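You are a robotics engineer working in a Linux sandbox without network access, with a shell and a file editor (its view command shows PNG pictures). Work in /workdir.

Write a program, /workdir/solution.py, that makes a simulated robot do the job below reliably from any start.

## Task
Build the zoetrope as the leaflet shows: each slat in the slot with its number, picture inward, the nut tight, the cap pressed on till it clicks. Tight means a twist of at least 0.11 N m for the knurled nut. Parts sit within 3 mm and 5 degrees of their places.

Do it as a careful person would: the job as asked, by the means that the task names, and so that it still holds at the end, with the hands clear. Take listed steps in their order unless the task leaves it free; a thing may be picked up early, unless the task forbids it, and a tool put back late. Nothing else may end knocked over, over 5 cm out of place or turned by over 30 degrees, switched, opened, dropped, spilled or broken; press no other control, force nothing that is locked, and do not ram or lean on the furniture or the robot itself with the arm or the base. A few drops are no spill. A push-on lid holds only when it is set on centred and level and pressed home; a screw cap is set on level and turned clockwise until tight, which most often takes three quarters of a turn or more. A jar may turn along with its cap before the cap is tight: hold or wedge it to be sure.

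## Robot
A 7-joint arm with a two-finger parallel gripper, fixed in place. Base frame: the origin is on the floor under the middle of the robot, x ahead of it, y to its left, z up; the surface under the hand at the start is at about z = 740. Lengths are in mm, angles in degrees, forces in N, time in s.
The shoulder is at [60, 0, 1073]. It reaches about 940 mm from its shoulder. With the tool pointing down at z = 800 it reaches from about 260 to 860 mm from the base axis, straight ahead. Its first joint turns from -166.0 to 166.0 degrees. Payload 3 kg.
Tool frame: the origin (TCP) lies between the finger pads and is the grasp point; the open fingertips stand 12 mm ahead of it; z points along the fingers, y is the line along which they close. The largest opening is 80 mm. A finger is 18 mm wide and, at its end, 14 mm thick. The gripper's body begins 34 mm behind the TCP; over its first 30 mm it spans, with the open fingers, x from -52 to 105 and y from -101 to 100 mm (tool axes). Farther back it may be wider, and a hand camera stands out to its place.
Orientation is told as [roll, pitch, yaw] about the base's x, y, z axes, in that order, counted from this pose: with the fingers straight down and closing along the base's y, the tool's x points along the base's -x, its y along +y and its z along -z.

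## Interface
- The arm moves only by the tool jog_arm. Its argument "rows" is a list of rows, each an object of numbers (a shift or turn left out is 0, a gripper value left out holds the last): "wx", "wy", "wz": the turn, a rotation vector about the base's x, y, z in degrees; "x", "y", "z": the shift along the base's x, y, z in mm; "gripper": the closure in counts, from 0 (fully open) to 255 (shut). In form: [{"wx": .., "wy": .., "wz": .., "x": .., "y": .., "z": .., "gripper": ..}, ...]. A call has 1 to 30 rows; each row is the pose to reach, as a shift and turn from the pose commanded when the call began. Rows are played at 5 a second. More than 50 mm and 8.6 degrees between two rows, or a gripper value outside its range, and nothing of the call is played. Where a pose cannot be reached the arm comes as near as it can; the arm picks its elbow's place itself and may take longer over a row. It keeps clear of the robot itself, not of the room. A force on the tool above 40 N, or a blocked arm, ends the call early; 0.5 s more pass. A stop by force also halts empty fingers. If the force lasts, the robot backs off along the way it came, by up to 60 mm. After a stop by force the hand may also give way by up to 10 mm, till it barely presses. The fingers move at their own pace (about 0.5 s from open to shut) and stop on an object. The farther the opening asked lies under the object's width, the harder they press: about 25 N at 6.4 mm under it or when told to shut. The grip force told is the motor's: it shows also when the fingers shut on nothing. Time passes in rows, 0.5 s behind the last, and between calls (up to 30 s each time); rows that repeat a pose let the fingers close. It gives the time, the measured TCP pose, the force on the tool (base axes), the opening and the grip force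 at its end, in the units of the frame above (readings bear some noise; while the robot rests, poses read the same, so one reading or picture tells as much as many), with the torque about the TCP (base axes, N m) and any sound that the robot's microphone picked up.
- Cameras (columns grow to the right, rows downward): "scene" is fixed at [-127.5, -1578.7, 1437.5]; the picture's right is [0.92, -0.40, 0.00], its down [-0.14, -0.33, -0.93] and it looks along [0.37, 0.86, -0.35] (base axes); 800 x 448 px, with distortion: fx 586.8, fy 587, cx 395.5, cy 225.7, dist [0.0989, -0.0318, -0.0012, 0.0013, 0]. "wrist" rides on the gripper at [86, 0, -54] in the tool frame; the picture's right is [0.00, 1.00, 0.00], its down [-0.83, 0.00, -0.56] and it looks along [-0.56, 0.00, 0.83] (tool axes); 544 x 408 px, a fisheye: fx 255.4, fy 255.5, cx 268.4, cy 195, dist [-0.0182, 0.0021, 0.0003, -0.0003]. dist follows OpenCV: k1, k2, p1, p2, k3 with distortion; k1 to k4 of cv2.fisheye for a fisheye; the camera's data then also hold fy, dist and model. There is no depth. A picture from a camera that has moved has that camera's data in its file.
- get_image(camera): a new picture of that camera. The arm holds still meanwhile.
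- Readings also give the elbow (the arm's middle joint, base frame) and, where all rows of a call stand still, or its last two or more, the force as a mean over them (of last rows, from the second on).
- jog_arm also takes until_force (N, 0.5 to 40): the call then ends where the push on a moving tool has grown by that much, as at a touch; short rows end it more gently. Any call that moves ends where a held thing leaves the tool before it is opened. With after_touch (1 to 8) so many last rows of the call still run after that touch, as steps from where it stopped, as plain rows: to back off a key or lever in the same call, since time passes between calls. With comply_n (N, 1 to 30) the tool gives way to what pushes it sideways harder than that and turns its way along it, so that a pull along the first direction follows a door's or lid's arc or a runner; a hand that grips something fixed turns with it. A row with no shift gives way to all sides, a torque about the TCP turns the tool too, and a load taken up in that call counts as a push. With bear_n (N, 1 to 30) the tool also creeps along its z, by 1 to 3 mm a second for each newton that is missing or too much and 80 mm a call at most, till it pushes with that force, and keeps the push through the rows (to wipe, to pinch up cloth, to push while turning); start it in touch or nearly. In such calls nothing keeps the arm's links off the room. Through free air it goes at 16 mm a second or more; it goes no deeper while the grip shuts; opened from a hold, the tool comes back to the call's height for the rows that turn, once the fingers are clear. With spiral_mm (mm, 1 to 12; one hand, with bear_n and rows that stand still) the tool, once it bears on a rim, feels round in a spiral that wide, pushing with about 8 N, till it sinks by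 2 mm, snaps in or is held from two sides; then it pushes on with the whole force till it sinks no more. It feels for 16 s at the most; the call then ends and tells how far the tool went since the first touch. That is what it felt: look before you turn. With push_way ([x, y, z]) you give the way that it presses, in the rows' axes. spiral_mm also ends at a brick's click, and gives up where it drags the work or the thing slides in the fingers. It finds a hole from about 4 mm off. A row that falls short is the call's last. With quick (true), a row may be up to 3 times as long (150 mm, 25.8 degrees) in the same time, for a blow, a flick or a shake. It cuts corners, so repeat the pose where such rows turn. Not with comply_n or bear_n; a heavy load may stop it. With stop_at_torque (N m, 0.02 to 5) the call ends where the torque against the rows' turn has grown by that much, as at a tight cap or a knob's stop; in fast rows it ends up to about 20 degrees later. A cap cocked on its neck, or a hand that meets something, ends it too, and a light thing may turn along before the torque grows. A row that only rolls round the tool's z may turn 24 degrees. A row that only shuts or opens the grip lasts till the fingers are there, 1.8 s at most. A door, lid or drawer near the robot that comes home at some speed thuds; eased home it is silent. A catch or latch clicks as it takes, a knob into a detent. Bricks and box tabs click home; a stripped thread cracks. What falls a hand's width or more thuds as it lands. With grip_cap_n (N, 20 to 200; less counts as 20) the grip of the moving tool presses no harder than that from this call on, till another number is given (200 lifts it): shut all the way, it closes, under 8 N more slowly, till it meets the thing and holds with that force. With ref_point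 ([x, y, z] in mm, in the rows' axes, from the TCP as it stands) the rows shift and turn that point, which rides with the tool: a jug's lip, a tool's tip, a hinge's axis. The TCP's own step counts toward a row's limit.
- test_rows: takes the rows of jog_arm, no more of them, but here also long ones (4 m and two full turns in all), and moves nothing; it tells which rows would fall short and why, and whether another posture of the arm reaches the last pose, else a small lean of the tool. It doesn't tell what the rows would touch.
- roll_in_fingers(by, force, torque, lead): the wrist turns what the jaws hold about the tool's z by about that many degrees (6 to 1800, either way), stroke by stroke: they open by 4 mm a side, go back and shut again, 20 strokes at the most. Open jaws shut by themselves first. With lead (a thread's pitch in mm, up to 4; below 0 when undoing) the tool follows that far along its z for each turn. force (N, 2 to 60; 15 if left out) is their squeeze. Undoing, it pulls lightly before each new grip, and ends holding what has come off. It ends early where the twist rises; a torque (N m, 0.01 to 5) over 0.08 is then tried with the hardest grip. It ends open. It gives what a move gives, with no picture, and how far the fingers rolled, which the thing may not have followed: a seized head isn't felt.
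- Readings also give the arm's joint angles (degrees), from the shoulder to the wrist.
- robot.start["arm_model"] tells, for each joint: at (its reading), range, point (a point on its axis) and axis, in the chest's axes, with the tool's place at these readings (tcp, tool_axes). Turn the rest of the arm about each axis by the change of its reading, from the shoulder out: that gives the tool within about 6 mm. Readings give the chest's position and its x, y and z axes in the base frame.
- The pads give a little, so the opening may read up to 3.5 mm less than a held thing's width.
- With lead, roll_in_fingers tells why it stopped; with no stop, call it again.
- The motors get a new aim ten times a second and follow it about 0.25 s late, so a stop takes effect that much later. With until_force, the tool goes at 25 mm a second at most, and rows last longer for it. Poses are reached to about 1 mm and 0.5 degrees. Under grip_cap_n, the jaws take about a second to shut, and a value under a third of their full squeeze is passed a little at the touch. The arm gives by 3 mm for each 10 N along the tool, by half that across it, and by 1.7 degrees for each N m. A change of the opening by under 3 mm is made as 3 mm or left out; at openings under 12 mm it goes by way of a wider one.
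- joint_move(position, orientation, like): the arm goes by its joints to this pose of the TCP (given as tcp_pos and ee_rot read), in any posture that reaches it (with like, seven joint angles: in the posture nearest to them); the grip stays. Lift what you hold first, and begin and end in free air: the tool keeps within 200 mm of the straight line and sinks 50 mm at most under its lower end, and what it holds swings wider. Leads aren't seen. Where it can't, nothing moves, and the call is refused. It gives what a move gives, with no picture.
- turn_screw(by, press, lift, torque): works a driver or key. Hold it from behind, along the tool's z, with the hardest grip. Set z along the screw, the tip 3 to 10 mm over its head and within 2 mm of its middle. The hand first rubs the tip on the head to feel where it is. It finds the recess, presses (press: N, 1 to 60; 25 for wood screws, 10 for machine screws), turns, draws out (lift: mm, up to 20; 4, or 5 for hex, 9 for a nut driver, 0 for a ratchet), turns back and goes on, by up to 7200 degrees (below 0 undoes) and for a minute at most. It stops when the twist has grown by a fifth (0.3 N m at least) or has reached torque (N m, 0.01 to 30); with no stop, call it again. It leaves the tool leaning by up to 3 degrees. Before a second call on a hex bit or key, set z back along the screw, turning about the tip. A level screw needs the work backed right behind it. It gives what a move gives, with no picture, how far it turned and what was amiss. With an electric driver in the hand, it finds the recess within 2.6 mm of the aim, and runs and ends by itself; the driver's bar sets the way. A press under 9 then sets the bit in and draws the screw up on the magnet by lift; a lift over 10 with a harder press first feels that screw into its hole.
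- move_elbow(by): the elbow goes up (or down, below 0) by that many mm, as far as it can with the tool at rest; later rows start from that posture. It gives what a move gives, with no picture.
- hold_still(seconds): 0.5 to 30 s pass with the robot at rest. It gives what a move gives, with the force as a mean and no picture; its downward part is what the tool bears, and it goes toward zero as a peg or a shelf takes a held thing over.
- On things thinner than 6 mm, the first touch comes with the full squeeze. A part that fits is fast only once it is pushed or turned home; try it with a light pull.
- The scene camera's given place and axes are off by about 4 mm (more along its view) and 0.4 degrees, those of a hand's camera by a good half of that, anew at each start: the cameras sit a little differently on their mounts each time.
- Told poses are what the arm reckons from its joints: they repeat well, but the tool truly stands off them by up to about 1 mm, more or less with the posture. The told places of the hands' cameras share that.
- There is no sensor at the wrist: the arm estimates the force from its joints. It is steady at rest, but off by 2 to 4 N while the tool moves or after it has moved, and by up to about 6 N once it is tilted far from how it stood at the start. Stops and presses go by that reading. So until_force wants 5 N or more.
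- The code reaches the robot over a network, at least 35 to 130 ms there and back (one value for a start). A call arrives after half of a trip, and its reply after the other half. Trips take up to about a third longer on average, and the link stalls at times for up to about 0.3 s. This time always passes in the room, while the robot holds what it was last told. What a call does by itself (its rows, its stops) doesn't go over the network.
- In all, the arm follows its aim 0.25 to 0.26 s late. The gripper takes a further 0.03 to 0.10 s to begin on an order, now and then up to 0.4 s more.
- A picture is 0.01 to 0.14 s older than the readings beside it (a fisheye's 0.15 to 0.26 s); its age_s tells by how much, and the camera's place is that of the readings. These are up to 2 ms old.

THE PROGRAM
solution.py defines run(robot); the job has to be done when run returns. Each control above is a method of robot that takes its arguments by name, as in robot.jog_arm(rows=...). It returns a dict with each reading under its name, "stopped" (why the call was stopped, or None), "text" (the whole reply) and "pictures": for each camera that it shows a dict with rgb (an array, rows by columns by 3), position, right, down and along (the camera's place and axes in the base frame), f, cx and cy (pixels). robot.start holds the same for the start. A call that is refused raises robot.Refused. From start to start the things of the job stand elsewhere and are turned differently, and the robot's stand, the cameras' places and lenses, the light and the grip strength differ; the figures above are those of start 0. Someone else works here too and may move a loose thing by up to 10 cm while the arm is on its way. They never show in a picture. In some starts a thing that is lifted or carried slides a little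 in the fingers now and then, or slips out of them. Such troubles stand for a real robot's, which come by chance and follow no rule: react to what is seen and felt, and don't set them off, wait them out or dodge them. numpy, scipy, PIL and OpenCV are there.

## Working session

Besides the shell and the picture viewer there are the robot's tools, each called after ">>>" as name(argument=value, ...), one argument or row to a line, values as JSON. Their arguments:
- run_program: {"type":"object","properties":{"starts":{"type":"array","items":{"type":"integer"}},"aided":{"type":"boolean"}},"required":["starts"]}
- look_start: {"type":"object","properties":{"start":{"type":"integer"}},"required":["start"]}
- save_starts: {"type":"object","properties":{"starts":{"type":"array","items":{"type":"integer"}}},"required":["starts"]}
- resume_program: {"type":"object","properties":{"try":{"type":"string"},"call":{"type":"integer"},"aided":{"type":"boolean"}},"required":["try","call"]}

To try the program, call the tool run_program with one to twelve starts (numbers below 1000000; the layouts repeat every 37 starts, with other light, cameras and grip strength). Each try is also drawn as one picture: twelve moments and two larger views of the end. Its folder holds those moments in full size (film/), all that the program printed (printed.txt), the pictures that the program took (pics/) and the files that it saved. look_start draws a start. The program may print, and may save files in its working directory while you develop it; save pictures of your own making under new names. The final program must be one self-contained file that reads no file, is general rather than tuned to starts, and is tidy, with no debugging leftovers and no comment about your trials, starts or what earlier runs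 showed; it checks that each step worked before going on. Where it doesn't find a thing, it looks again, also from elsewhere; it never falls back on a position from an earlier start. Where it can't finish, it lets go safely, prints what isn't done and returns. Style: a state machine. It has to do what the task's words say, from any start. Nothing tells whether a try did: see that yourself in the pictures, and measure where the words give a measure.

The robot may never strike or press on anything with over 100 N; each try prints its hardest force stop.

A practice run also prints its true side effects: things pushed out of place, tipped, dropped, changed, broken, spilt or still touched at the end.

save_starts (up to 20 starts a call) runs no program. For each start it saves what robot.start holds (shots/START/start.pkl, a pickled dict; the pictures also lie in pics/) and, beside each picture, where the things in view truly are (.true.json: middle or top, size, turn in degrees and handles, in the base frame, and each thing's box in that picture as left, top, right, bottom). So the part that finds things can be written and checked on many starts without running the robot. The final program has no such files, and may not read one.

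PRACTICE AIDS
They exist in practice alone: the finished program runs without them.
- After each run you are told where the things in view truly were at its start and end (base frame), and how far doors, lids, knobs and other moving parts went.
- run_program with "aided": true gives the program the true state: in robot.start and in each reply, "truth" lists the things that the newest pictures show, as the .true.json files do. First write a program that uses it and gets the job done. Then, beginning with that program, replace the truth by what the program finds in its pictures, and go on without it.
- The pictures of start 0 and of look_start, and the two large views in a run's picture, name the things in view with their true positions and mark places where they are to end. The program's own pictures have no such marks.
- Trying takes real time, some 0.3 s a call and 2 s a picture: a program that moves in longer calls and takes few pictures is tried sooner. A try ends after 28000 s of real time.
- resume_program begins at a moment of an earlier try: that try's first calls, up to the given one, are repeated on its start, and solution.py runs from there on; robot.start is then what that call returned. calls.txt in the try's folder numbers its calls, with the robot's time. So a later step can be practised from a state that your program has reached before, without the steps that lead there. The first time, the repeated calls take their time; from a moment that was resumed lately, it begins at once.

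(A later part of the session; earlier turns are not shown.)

```bash
cd /workdir; wc -l src/*; cat dev/lg.sh
```

```text
   201 src/10_head.py
   353 src/15_kit.py
    82 src/20_view.py
   169 src/30_arm.py
    80 src/40_calib.py
   107 src/50_edges.py
   161 src/60_spot.py
   114 src/65_hunt.py
   135 src/70_bench.py
   124 src/75_pilot.py
   314 src/78_scout.py
   184 src/80_plan.py
   114 src/85_hand.py
   477 src/90_job.py
  2615 total
#!/bin/bash
# short view of a run's logs
for d in /workdir/runs/$1_start${2:-*}; do echo "== $(basename $d)"; grep -v '^FETCH\|^SEAT_SLAT\|^THREAD\|^TIGHTEN\|^PRESS\|^SURVEY\|^STRAIGHTEN\|slow \|heard: snap\|rose to the torque\|sink 1[78]\.. of 24\|sink [678]\.. of 12\|^RECOVER\|^SEAT_HOOP\|^INSPECT\|   grip \|twist\|HAND\|leans' $d/log.txt | sed 's/; the commanded pose is now the measured one//' | uniq | cut -c1-${3:-170}; grep leans $d/log.txt | tail -1; done
```

```bash
cd /workdir; cat src/10_head* src/15_kit* src/20_view* src/30_arm*
```

```text
"""Builds the zoetrope of the leaflet, guided by the wrist camera and by touch.

Order: column, bearing, disk, collar, nut, cap, slats 1 to 12, hoop.
Lengths are in mm and angles in degrees, in the robot's base frame.
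"""
from collections import Counter
from contextlib import suppress
from copy import copy
from dataclasses import dataclass, replace
from enum import Enum, auto
from functools import cached_property, partial
from itertools import islice, product

import cv2
import numpy as np
from scipy.optimize import least_squares, linear_sum_assignment
from scipy.signal import fftconvolve
from scipy.spatial import cKDTree
from scipy.spatial.transform import Rotation


class Setback(Exception):
    """A step did not work out and may be tried again."""


class Lost(Setback):
    """A thing does not show where it was."""

    def __init__(self, thing):
        super().__init__(f"the {thing.name} is not where it was")
        self.thing = thing


class GiveUp(Exception):
    """The job cannot be finished."""


# ---------------------------------------------------------------- geometry

FRONT, SIDE, UP = np.eye(3)
TOOL_DOWN = np.diag([-1.0, 1.0, -1.0])


def turn(vector):
    return Rotation.from_rotvec(vector, degrees=True).as_matrix()


def turn_between(start, end):
    return Rotation.from_matrix(end @ start.T).as_rotvec(degrees=True)


def angle_between(start, end):
    return float(np.degrees(np.arccos(np.clip(((start * end).sum() - 1) / 2, -1, 1))))


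def heading(angle):
    a = np.radians(angle)
    return np.stack([np.cos(a), np.sin(a), np.zeros_like(a, float)], -1)


def bearing_of(vector):
    return float(np.degrees(np.arctan2(vector[1], vector[0])))


def wrap(angle):
    return (angle + 180) % 360 - 180


def unit(vectors):
    return vectors / (np.linalg.norm(vectors, axis=-1, keepdims=True) + 1e-9)


def at(point, z):
    return np.array([point[0], point[1], z], float)


def apart(a, b):
    return float(np.hypot(a[0] - b[0], a[1] - b[1]))


def ring(radius, z, count=None):
    count = count or int(radius) + 6
    return radius * heading(np.arange(count) * 360 / count) + z * UP


def lattice(xs, ys, zs):
    return np.stack(np.meshgrid(xs, ys, zs), -1).reshape(-1, 3).astype(float)


def tool_axes(yaw, lean=0.0, roll=0.0):
    """The tool pointing down; a positive lean raises its camera side."""
    return Rotation.from_euler("xyz", [roll, lean, yaw], degrees=True).as_matrix() @ TOOL_DOWN


@dataclass(frozen=True, eq=False)
class Pose:
    """A place with three axes, which stand as columns."""
    place: np.ndarray
    axes: np.ndarray

    @property
    def facing(self):
        return bearing_of(self.axes[:, 0])

    @property
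    def tilt(self):
        return float(np.degrees(np.arccos(np.clip(self.axes[2, 2], -1, 1))))

    def world(self, points):
        return self.place + points @ self.axes.T

    def local(self, points):
        return (points - self.place) @ self.axes

    def carry(self, other):
        """A pose that is told in this frame, as seen from outside."""
        return replace(other, place=self.world(other.place), axes=self.axes @ other.axes)

    def relate(self, other):
        """A pose as told in this frame."""
        return replace(other, place=self.local(other.place), axes=self.axes.T @ other.axes)

    def shifted(self, by):
        return replace(self, place=self.place + by)

    def raised(self, by):
        return self.shifted(by * UP)

    def backed(self, by):
        """A pose of the tool, drawn upward between the planes of its pads."""
        return self.shifted(by * unit(UP - self.axes[2, 1] * self.axes[:, 1]))

    def spun(self, by):
        return replace(self, axes=turn(by * UP) @ self.axes)


def upright(place, facing=0.0):
    return Pose(np.array(place, float), turn(facing * UP))


# ---------------------------------------------------------------- the hand

# Boxes in the tool frame, mirrored in y: x from and to, y from and to, z from and to.
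HAND = np.array([[-19, 19, 0, 102, -55, -34], [-25, 25, 0, 102, -100, -55], [-31, 31, 0, 104, -158, -100],
                 [-53, 0, 0, 17, -86, -44], [73, 113, 0, 16, -95, -50], [0, 80, 0, 16, -104, -68]], float)
FINGERS = np.array([[-9, 9, 0, 14.5, -5, 12], [-10, 10, 0, 27, -34, -5]], float)
CAMERA = np.array([86, 0, -54.0])


def box_distance(points, boxes):
    outside = np.maximum(np.maximum(boxes[:, 0::2] - points[:, None], points[:, None] - boxes[:, 1::2]), 0)
    return np.sqrt((outside ** 2).sum(-1).min(initial=1e6))


def box_depth(boxes, axes):
    """How far below the TCP the lowest corner of mirrored boxes lies."""
    x, y, z = -axes[2]
    return ((x * boxes[:, :2]).max(1) + abs(y) * boxes[:, 3] + (z * boxes[:, 4:]).max(1)).max()


def cylinder_distance(points, origin, axis, start, end, radius):
    """The least distance of points from a cylinder that reaches from start to end along an axis."""
    along = (points - origin) @ axis
    off = np.linalg.norm(points - origin - along[:, None] * axis, axis=1)
    return np.hypot(np.maximum(off - radius, 0), along - np.clip(along, start, end)).min(initial=1e3)


@dataclass(frozen=True, eq=False)
class Grip(Pose):
    """A pose of the tool with its opening, the width it will shut on, and how much it is disliked.

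    With a true grip a thing can go straight to its place in the zoetrope.
    """
    opening: float = 80.0
    width: float = 0.0
    cost: float = 0.0
    true: bool = False

    @property
    def fingers(self):
        return FINGERS + np.array([0, 0, 1, 1, 0, 0]) * self.opening / 2

    @classmethod
    def poke(cls, point, yaw, lean=0.0):
        """The shut fingers with their lowest edge on a point."""
        axes = tool_axes(yaw, lean)
        return cls(point - axes @ [-9 * np.sign(lean), 0, 12], axes, 0, 0, abs(lean))

    def holding(self, tool):
        """The pose of a thing that the tool holds with this grip, which is told in the thing's frame."""
        axes = tool.axes @ self.axes.T
        return Pose(tool.place - axes @ self.place, axes)

    def dearer(self, by):
        return replace(self, cost=self.cost + by)

    def over(self, level):
        """The same grip, raised where its fingertips would touch a level."""
        return self.raised(max(0.0, level + 1.2 + box_depth(self.fingers, self.axes) - self.place[2]))


# ---------------------------------------------------------------- the kit
#
# Each thing has its own frame, with z up from the middle of its underside and x to its front. In that frame it tells
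#   points:  points on its surface, to keep clear of;
#   outline: points on its edges, their tangents, and which of them show from an eye;
#   skin:    patches of its surface, as points, normals as long as their areas, and paints (see paint_evidence);
#   rests:   the turns from upright with which it may be laid on the bench, the best first;
#   tips:    the tilts from those at which it may be let go;
#   flips:   the half turns about its middle that leave its outline as it is;
#   stances: the tilts at which it comes to rest on a level, if it is round;
#   grips:   the ways to take hold of it;
#   rise:    how far the hand has to go straight up from there.

def join(*pieces):
    return tuple(np.concatenate(column) for column in zip(*pieces))


def circle_edge(radius, z, count, shows=True):
    return ring(radius, z, count), np.cross(UP, ring(1, 0, count)), np.broadcast_to(shows, count)


def line_edge(points, tangent, shows=True):
    return points, np.broadcast_to(tangent, points.shape), np.broadcast_to(shows, len(points))


def wall_view(eye, radius, z, count):
    """How squarely the eye looks at a round wall, at each point of a ring on it."""
    return (unit(eye - ring(radius, z, count)) * ring(1, 0, count)).sum(1)


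def wall_edges(eye, radius, low, high):
    """The two lines along which a round wall turns away from the eye."""
    distance = max(radius, np.hypot(*eye[:2]))
    graze, heights = np.degrees(np.arccos(radius / distance)), lattice(0, 0, np.arange(low + 2, high - 1, 2))
    return join(*(line_edge(radius * heading(bearing_of(eye) + by) + heights, UP, abs(eye[2] - low) < 4 * distance)
                  for by in (graze, -graze)))


def patches(points, normals, area, paint=0):
    return points, np.broadcast_to(normals * area / len(points), points.shape), np.full(len(points), paint)


def wall_patches(radius, low, high):
    return join(*(patches(ring(radius, z, 14), ring(1, 0, 14), 2 * np.pi * radius * (high - low) / 3)
                  for z in np.interp([0.1, 0.5, 0.9], [0, 1], [low, high])))


def posed(outline, *poses):
    """The outline of things that stand at these poses within a frame."""
    def together(eye):
        pieces = (outline(pose.local(eye)) for pose in poses)
        return join(*((pose.world(points), tangents @ pose.axes.T, shows)
                      for pose, (points, tangents, shows) in zip(poses, pieces)))
    return together


class Thing:
    name = ""
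    slots = ()
    rests = flips = (0 * UP,)
    stances = ()
    tips = (0, 12, -12, 24, -24)
    rise = 45

    @cached_property
    def box(self):
        return np.stack([self.points.min(0), self.points.max(0)], 1).reshape(1, 6)

    @cached_property
    def middle(self):
        return self.box[0, 5] / 2 * UP

    @cached_property
    def straight(self):
        """The grips from straight above."""
        return [grip for grip in self.grips if grip.cost == 0]

    def lying(self, spot, axes):
        """Its pose with these axes, its middle over a spot, and its lowest point as high as that."""
        return Pose(spot - at(axes @ self.middle, (self.points @ axes[2]).min()), axes)


class Round(Thing):
    """A small turned part with a hole through it, which is the same either way up."""
    rests = flips = (0 * UP, 180 * SIDE)
    tips = tuple(range(-36, 37, 6))
    stances = (0, 90)
    slides = True

    def __init__(self, name, tint, radius, height, hole, grip, bevel=0.1):
        self.name, self.tint = name, tint
        self.radius, self.height, self.hole, self.grip, self.bevel = radius, height, hole, grip, bevel

    @cached_property
    def points(self):
        return np.concatenate([ring(r, z) for r in (3, self.radius) for z in (0, self.height)])

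    def rim(self, eye, radius, z, up):
        """The edge of a face that looks up or down."""
        return circle_edge(radius - self.bevel, z, 40, (wall_view(eye, radius, z, 40) > 0) | (up * (eye[2] - z) > 0))

    def bore(self, eye):
        return join(circle_edge(self.hole, self.height, 20, eye[2] > self.height),
                    circle_edge(self.hole, 0, 20, eye[2] < 0))

    def outline(self, eye):
        r, h = self.radius, self.height
        return join(self.rim(eye, r, 0, -1), self.rim(eye, r, h, 1), wall_edges(eye, r, 0, h), self.bore(eye))

    @cached_property
    def skin(self):
        r, h = self.radius, self.height
        return join(wall_patches(r, 0, h), *(patches(ring(0.75 * r, z, 14), up * UP, np.pi * r * r)
                                             for z, up in ((0, -1), (h, 1))))

    @cached_property
    def grips(self):
        """Straight from above; leaning or off its middle, to reach farther; or from any side, to stand it up again."""
        width, slip = 2 * self.radius, min(6.5, self.height / 2 - 1)
        grips = []
        for yaw, lean, off in product(np.arange(0, 360, 7.5), (0, 10, -10, 16, -18, 20, 24, 28, 32, 36, 44),
                                      (0, slip, -slip)):
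            straight = lean == 0 and off == 0
            true = straight or self.slides
            grips.append(Grip(off * heading(yaw) + self.grip * UP, tool_axes(yaw, lean), width + 14, width,
                              15 * (not straight) + 30 * (not true) + abs(lean) + 2 * abs(off), true))
        for yaw, lean in product(range(0, 360, 15), range(-180, 180, 3)):
            tilt = min(abs(wrap(lean + rest[1] - 12)) for rest in self.rests)
            grips.append(Grip(self.middle, tool_axes(yaw, lean), width + 14, width, 150 + 6 * max(tilt - 36, 0)))
        return grips


class Fastener(Round):
    """A part for the spindle's tip, which has to be the right way up; from its head it is first laid on its side."""
    rests = flips = Thing.flips
    tips = (*Round.tips, 90, -90, 96, -96, 102, -102, 108, -108, 180)
    stances = (0, 90, 180)
    slides = False


class Nut(Fastener):
    """A knurled disc with a boss under it."""
    stances = (*Fastener.stances, 42)
    BOSS, NECK, UNDERSIDE = 7, 4, 6.5

    def outline(self, eye):
        r, low, high = self.radius, self.UNDERSIDE, self.height
        points, tangents, shows = join(self.rim(eye, self.BOSS, 0, -1), wall_edges(eye, self.BOSS, 0, self.NECK))
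        passing = points + (eye - points) * ((low - points[:, 2:]) / (eye[2] - points[:, 2:] + 1e-9))
        boss = points, tangents, shows & ((eye[2] < low) | (np.hypot(*passing.T[:2]) > r))
        return join(self.rim(eye, r, low, -1), self.rim(eye, r, high, 1), wall_edges(eye, r, low, high), boss,
                    self.bore(eye))

    @cached_property
    def skin(self):
        r, low = self.radius, self.UNDERSIDE
        return join(wall_patches(r, low, self.height), patches(ring(0.75 * r, self.height, 14), UP, np.pi * r * r),
                    patches(ring(0.75 * r, low, 14), -UP, np.pi * r * r), wall_patches(self.BOSS, 0, low))


class Cap(Fastener):
    """A short tube under a dome."""

    def outline(self, eye):
        r, centre = self.radius, (self.height - self.radius) * UP
        sight = unit(eye - centre)
        side = unit(np.cross(UP, sight))
        round_it = ring(1, 0, 40) @ np.array([side, np.cross(sight, side), sight])
        return join(self.rim(eye, r, 0, -1), wall_edges(eye, r, 0, centre[2]), circle_edge(self.hole, 0, 20, eye[2] < 0),
                    (centre + r * round_it, np.cross(sight, round_it), round_it[:, 2] > -0.01))

    @cached_property
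    def skin(self):
        r, wall = self.radius, self.height - self.radius
        domes = (ring(np.sqrt(1 - z * z), z, 14) for z in (0.17, 0.5, 0.87))
        return join(wall_patches(r, 0, wall), patches(ring(0.75 * r, 0, 14), -UP, np.pi * r * r),
                    *(patches(r * dome + wall * UP, dome, 2 * np.pi * r * r / 3) for dome in domes))


class Disk(Round):
    """The drum's slotted floor with its hub; its x points to slot 1."""
    rests = flips = Thing.flips
    tips, stances = Thing.tips, Thing.stances
    RADIUS, FLOOR, RIM, SLOTS = 100.5, 6.2, 14.7, 87.9

    @cached_property
    def points(self):
        return np.concatenate([ring(r, z) for r, z in ((self.RADIUS, 0), (self.RADIUS, self.RIM), (91, self.RIM),
                                                       (82, self.RIM), (self.radius, self.height), (20, 12))])

    @cached_property
    def slots(self):
        return [upright(self.SLOTS * heading(out) + self.FLOOR * UP, out + 180) for out in range(0, -360, -30)]

    def floor(self, eye, turned, filled):
        """Points along twelve rays on its floor, and which are hidden by neither the hub nor a filled slot's slat."""
< truncated lines 398-493 >
...ne_edge(lattice(cls.THICK / 2, across, cls.PANEL_TOP), SIDE, eye[0] > 30), *sides)

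    @cached_property
    def grips(self):
        """By its faces, leaning in its plane; or, for when it has fallen, by its edges from the front or the back."""
        leans = (0, 8, -8, 16, -16, 22, -22, 30, 38, 45, -45, -60, 89)
        faces = [Grip(np.array([0, off, self.HEIGHT - depth]), tool_axes(90 * side, lean), 22, self.THICK,
                      abs(lean) + 30 * (abs(lean) > 22) + abs(off) + cost, True)
                 for side, lean, off, (depth, cost) in product((1, -1), leans, (0, 10, -10), ((8, 0), (4, 4), (-3, 60)))]
        edges = [Grip(height * UP - 6 * tool_axes(yaw, lean)[:, 2], tool_axes(yaw, lean), self.WIDTH + 18, self.WIDTH,
                      60 + abs(height - 68) / 2 + abs(abs(lean) - 50) / 4)
                 for yaw, lean, height in product((0, 180), (-48, -56, -68, -89, 72, 89, -115), (68, 82, 48, 28, 12))]
        return faces + edges

    @cached_property
    def pinches(self):
        """Grips on its very top, which may lean across it, with the opening that just cages it."""
        poses = ((tool_axes(90 * side, 0, roll), np.radians(roll))
                 for side, roll in product((1, -1), (0, 10, -10, 20, -20, 28, -28)))
        return [Grip((self.HEIGHT - 3) * UP - 8 * axes[:, 2], axes, 24, 6.2 * np.cos(roll) + 6 * abs(np.sin(roll)),
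                     2 * abs(np.degrees(roll))) for axes, roll in poses]

    @cached_property
    def pushes(self):
        """Poses of the shut fingers that reach under the hoop and hold it upright from the front."""
        corner = np.array([self.THICK / 2 - 0.7, 0, self.HEIGHT - 17])
        return [Grip(corner - tool_axes(yaw, lean) @ [9 * np.sign(lean), 0, 12], tool_axes(yaw, lean), 0, 0, cost)
                for yaw, lean, cost in ((0, 24, 0), (180, -22, 10))]


class Rack(Thing):
    name = "rack"
    FLOOR, RIM = 6, 19
    points = lattice(np.linspace(-28, 28, 5), np.linspace(-160, 160, 41), RIM)
    slots = [upright(place) for place in lattice(0, np.arange(-130, 131, 52), FLOOR)]


class Leaflet(Thing):
    """The leaflet on its easel; its frame stands in the middle of its lower edge."""
    name = "leaflet"
    WIDTH = 420
    points = np.concatenate([*(lattice(-z / np.sqrt(3), np.linspace(-210, 210, 54), z) for z in range(0, 271, 10)),
                             lattice(np.arange(-195, 0, 15), np.linspace(-210, 210, 28), 3)])


COLUMN = Round("column", "brown", 18, 36, 4.1, grip=26, bevel=0.9)
BEARING = Round("bearing", "grey", 15, 10, 3.9, grip=13.5)
DISK = Disk("disk", "brown", 16, 34, 3.8, grip=28)
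COLLAR = Round("collar", "grey", 12, 9, 4.0, grip=13.5)
NUT = Nut("nut", "brass", 14, 14, 3.1, grip=13.5, bevel=0.3)
CAP = Cap("cap", "red", 9, 18, 3.0, grip=16)
FOOT, HOOP, LEAFLET, RACKS = Foot(), Hoop(), Leaflet(), (Rack(), Rack())
STACK = (COLUMN, BEARING, DISK, COLLAR, NUT, CAP)
SLATS = tuple(Slat(number) for number in range(1, 13))
ORDER = (*STACK, *SLATS, HOOP)

# Each thing's place in the zoetrope: what carries it, and its pose on that.
HOMES = {**{part: (FOOT, upright(z * UP)) for part, z in zip(STACK, (22, 58, 68, 102, 113, 128))},
         **{slat: (DISK, slot) for slat, slot in zip(SLATS, DISK.slots)},
         HOOP: (DISK, upright((Disk.FLOOR + Slat.HEIGHT + 3 - Hoop.HEIGHT) * UP))}


# ---------------------------------------------------------------- pictures

@dataclass
class Shot:
    """A picture of the wrist camera, with the tool's pose and opening."""
    picture: dict
    tool: Pose
    gap: float


class View:
    """A shot with the camera's errors taken out: its mount's shift and turn, and a bias of its told place."""

    def __init__(self, shot, errors):
        picture = shot.picture
        axes = np.stack([picture["right"], picture["down"], picture["along"]], 1)
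        self.shot = shot
        self.origin = np.asarray(picture["position"], float) + axes @ errors[:3] - errors[6:9]
        self.axes = axes @ turn(errors[3:6])
        self.focal = np.array([picture["f"], picture["fy"]])
        self.middle = np.array([picture["cx"], picture["cy"]])

    @cached_property
    def rgb(self):
        return self.shot.picture["rgb"].astype(np.float32)

    def _stretch(self, angle):
        k, s = self.shot.picture["dist"], angle * angle
        return 1 + s * (k[0] + s * (k[1] + s * (k[2] + s * k[3])))

    def pixels(self, points):
        local = (np.asarray(points, float) - self.origin) @ self.axes
        off = np.hypot(local[..., 0], local[..., 1]) + 1e-9
        angle = np.arctan2(off, local[..., 2])
        return self.middle + self.focal * local[..., :2] * (angle * self._stretch(angle) / off)[..., None]

    def rays(self, pixels):
        flat = (np.asarray(pixels, float) - self.middle) / self.focal
        bent = np.hypot(flat[..., 0], flat[..., 1]) + 1e-12
        angle = bent
        for _ in range(5):
            angle = bent / self._stretch(angle)
        local = np.concatenate([flat * (np.sin(angle) / bent)[..., None], np.cos(angle)[..., None]], -1)
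        return local @ self.axes.T

    def on_level(self, pixels, z):
        rays = self.rays(pixels)
        return self.origin + rays * ((z - self.origin[2]) / rays[..., 2])[..., None]

    def behind_hand(self, points):
        """Which points the palm or a finger hides."""
        eye = self.shot.tool.local(self.origin)
        x, y, z = np.moveaxis((points - self.origin) @ self.shot.tool.axes, -1, 0)
        front = (eye[0] - 9) / np.maximum(-x, 1e-6)
        back = np.minimum(front * (eye[0] + 9) / (eye[0] - 9), 1)
        depth, half = eye[2] + front * z, self.shot.gap / 2
        finger = ((depth < 14) & (abs(eye[1] + back * y) > half - 1.5 + 5 * (eye[2] + back * z < -7))
                  & (abs(eye[1] + front * y) < half + 17 + 0.75 * np.clip(-2 - depth, 0, 18)))
        return (front < 1) & (finger | (depth < -29))

    def sample(self, points, image=None):
        """The colours at these points, and which of them are in sight."""
        pixels = self.pixels(points)
        grid = pixels.astype(np.float32).reshape(-1, pixels.shape[-2], 2)
        image = self.rgb if image is None else image
        values = cv2.remap(image, grid, None, cv2.INTER_LINEAR, borderMode=cv2.BORDER_REPLICATE)
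        shown = ((pixels > 1) & (pixels < np.array(image.shape[1::-1]) - 2)).all(-1)
        shown &= np.linalg.norm((pixels - self.middle) / self.focal, axis=-1) < 1.05
        return values.reshape(pixels.shape[:-1] + image.shape[2:]), shown & ~self.behind_hand(points)


def level_grid(centre, z, half, step):
    """Points of a level square; rows run along x and columns along y."""
    ticks = np.arange(-round(half / step), round(half / step) + 1) * step
    x, y = np.meshgrid(centre[0] + ticks, centre[1] + ticks, indexing="ij")
    return np.stack([x, y, np.full_like(x, z, float)], -1)


def blur(image, sigma):
    return cv2.GaussianBlur(image, (0, 0), sigma)


# ---------------------------------------------------------------- the arm

class Chain:
    """The arm's kinematics, from the model that the robot tells at the start."""

    def __init__(self, start):
        model = start["arm_model"]
        chest = Pose(np.array(start["chest position"], float), np.array(start["chest axes"], float).T)
        self.rest = np.array(model["at"], float)
        self.limits = np.array(model["range"], float)
        self.points = chest.world(np.array(model["point"], float))
        self.axes = unit(np.array(model["axis"], float) @ chest.axes.T)
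        self.tool = chest.carry(Pose(np.array(model["tcp"], float), np.array(model["tool_axes"], float).T))
        self.shoulder = self.points[1]
        self.cross = np.array([np.cross(np.eye(3), axis) for axis in self.axes])

    def forward(self, joints):
        """The tool's pose, and each joint's point and axis."""
        spin, shift = np.eye(3), np.zeros(3)
        points, axes = np.empty((7, 3)), np.empty((7, 3))
        for i, a in enumerate(np.radians(joints - self.rest)):
            points[i], axes[i] = spin @ self.points[i] + shift, spin @ self.axes[i]
            k = self.cross[i]
            spin = spin @ (np.eye(3) + np.sin(a) * k + (1 - np.cos(a)) * k @ k)
            shift = points[i] - spin @ self.points[i]
        return Pose(spin @ self.tool.place + shift, spin @ self.tool.axes), points, axes

    def azimuth(self, point):
        return bearing_of(point - self.shoulder)

    def polar(self, reach, azimuth, z):
        return at(self.shoulder + reach * heading(azimuth), z)

    def spans(self, pose):
        """Whether the wrist of this pose lies within the stretched arm's length."""
        x, y, z = pose.local(self.shoulder) + 207 * UP
        return np.hypot(z, np.hypot(x, y) - 88) < 717.5

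    def solve(self, pose, near=None):
        """Elbow-up joint angles for a pose, or None if it is out of reach."""
        if not self.spans(pose):
            return None
        if near is None:
            azimuth = self.azimuth(pose.world(-207 * UP))
            near = [azimuth, 20, 0, 110, 0, 45, wrap(azimuth - bearing_of(pose.axes[:, 1]) + 135) - 45]
        joints = np.array(near, float)
        for _ in range(40):
            tool, points, pivots = self.forward(joints)
            miss = np.r_[pose.place - tool.place, 200 * np.radians(turn_between(tool.axes, pose.axes)),
                         -30 * np.radians(joints[2])]
            if np.linalg.norm(miss[:6]) < 0.3 and abs(miss[6]) < 3:
                break
            slope = np.vstack([np.cross(pivots, tool.place - points).T, 200 * pivots.T, 30 * np.eye(7)[2]])
            step = np.degrees(np.linalg.solve(slope.T @ slope + 20 * np.eye(7), slope.T @ miss))
            joints += step * min(1.0, 25 / (np.abs(step).max() + 1e-9))
            joints[3] = max(joints[3], 33.0)
        else:
            return None
        margin = np.array([50, 4, 4, 1, 4, 4, 5])
        inside = (joints > self.limits[:, 0] + margin) & (joints < self.limits[:, 1] - margin)
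        return joints if inside.all() else None


class Arm:
    """Moves in absolute poses: tool is the pose last read, aim the pose last commanded."""

    def __init__(self, robot):
        self.robot = robot
        self.chain = Chain(robot.start)
        self.errors = np.zeros(9)
        self.heard = ""
        self._note(robot.start)
        self.aim = self.tool

    def _note(self, reply):
        roll, lean, yaw = reply["ee_rot"]
        self.reply = reply
        self.tool = Pose(np.array(reply["tcp_pos"], float), tool_axes(yaw, lean, roll))
        self.joints = np.array(reply["joint angles"], float)
        self.moment = np.array(reply["moment"], float)
        self.gap = float(reply["finger_gap"])
        self.heard += "".join(line for line in reply.get("text", "").splitlines() if line.startswith("heard"))
        return reply

    @property
    def heard_click(self):
        return "snap" in self.heard or "click" in self.heard

    def _ask(self, control, **arguments):
        try:
            return self._note(getattr(self.robot, control)(**arguments))
        except self.robot.Refused as refusal:
            raise Setback(f"{control} was refused: {refusal}") from refusal

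    def call(self, control, **arguments):
        """A control that leaves the commanded pose where the tool ends up."""
        self._ask(control, **arguments)
        self.aim = self.tool
        return self.reply

    def play(self, poses, opening=None, **options):
        """Plays poses as rows; tells whether all of them were reached."""
        for first in range(0, len(poses), 30):
            rows = []
            for pose in poses[first:first + 30]:
                values = np.r_[pose.place - self.aim.place, turn_between(self.aim.axes, pose.axes)]
                rows.append(dict(zip(("x", "y", "z", "wx", "wy", "wz"), map(float, values))))
                if opening is not None:
                    rows[-1]["gripper"] = int(round(255 * (1 - min(opening, 80) / 80)))
            reply = self._ask("jog_arm", rows=rows, **options)
            if reply["stopped"] or "out of reach" in reply["text"]:
                self.aim = self.tool
                return False
            self.aim = Pose(pose.place, pose.axes)
        return True

    def follow(self, poses, opening=None):
        """Plays poses through which nothing should be in the way."""
        if not self.play(poses, opening):
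            raise Setback(f"a move ended early: {self.reply['stopped'] or 'out of reach'}")

    def rows_to(self, goal, step=25.0, swing=6.0, rest=0):
        """A straight way, of at most step mm and swing degrees a row, with rows of rest at its end."""
        shift, spin = goal.place - self.aim.place, turn_between(self.aim.axes, goal.axes)
        count = int(max(1, np.ceil(np.linalg.norm(shift) / step), np.ceil(np.linalg.norm(spin) / swing)))
        shares = [i / count for i in range(1, count + 1)] + [1.0] * rest
        return [Pose(self.aim.place + s * shift, turn(s * spin) @ self.aim.axes) for s in shares]

    def line(self, goal, opening=None, **pace):
        self.follow(self.rows_to(goal, **pace), opening)

    def lift(self, by, **pace):
        self.line(self.aim.raised(by), **pace)

    def feel(self, goal, force, step=2.0):
        """Goes towards a pose; tells whether it met something on the way."""
        return not self.play(self.rows_to(goal, step=step), until_force=force)

    def wipe(self, goal, force):
        """Slides over to a pose while bearing down on what the fingers touch."""
        rows = self.rows_to(replace(goal, place=at(goal.place, self.aim.place[2])), step=6, swing=4)
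        self.play(rows, bear_n=force, push_way=[0, 0, -1])
        self.aim = self.tool

    def fingers(self, opening, rows=3):
        self.play([self.aim] * rows, opening)

    def swing_to(self, goal, joints):
        """A move by the joints, which also sets the elbow right; where that is refused, rows go the same way."""
        angles = Rotation.from_matrix(goal.axes @ TOOL_DOWN).as_euler("xyz", degrees=True)
        try:
            self.call("joint_move", position=goal.place.tolist(), orientation=angles.tolist(), like=joints.tolist())
        except Setback:
            for passed in np.linspace(self.joints, joints, int(np.abs(joints - self.joints).max() / 12) + 2)[1:-1]:
                self.line(self.chain.forward(passed)[0])
            self.line(goal, rest=1)
        if self.reply["stopped"] or np.linalg.norm(self.tool.place - goal.place) > 6:
            raise Setback(f"a swing ended early: {self.reply['stopped'] or 'out of reach'}")
        self.aim = Pose(goal.place, goal.axes)

    def settle(self, seconds=0.5):
        self._ask("hold_still", seconds=seconds)

    def look(self):
        self.settle()
        picture = self.robot.get_image(camera="wrist")["pictures"]["wrist"]
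        return View(Shot(picture, self.tool, self.gap), self.errors)
```

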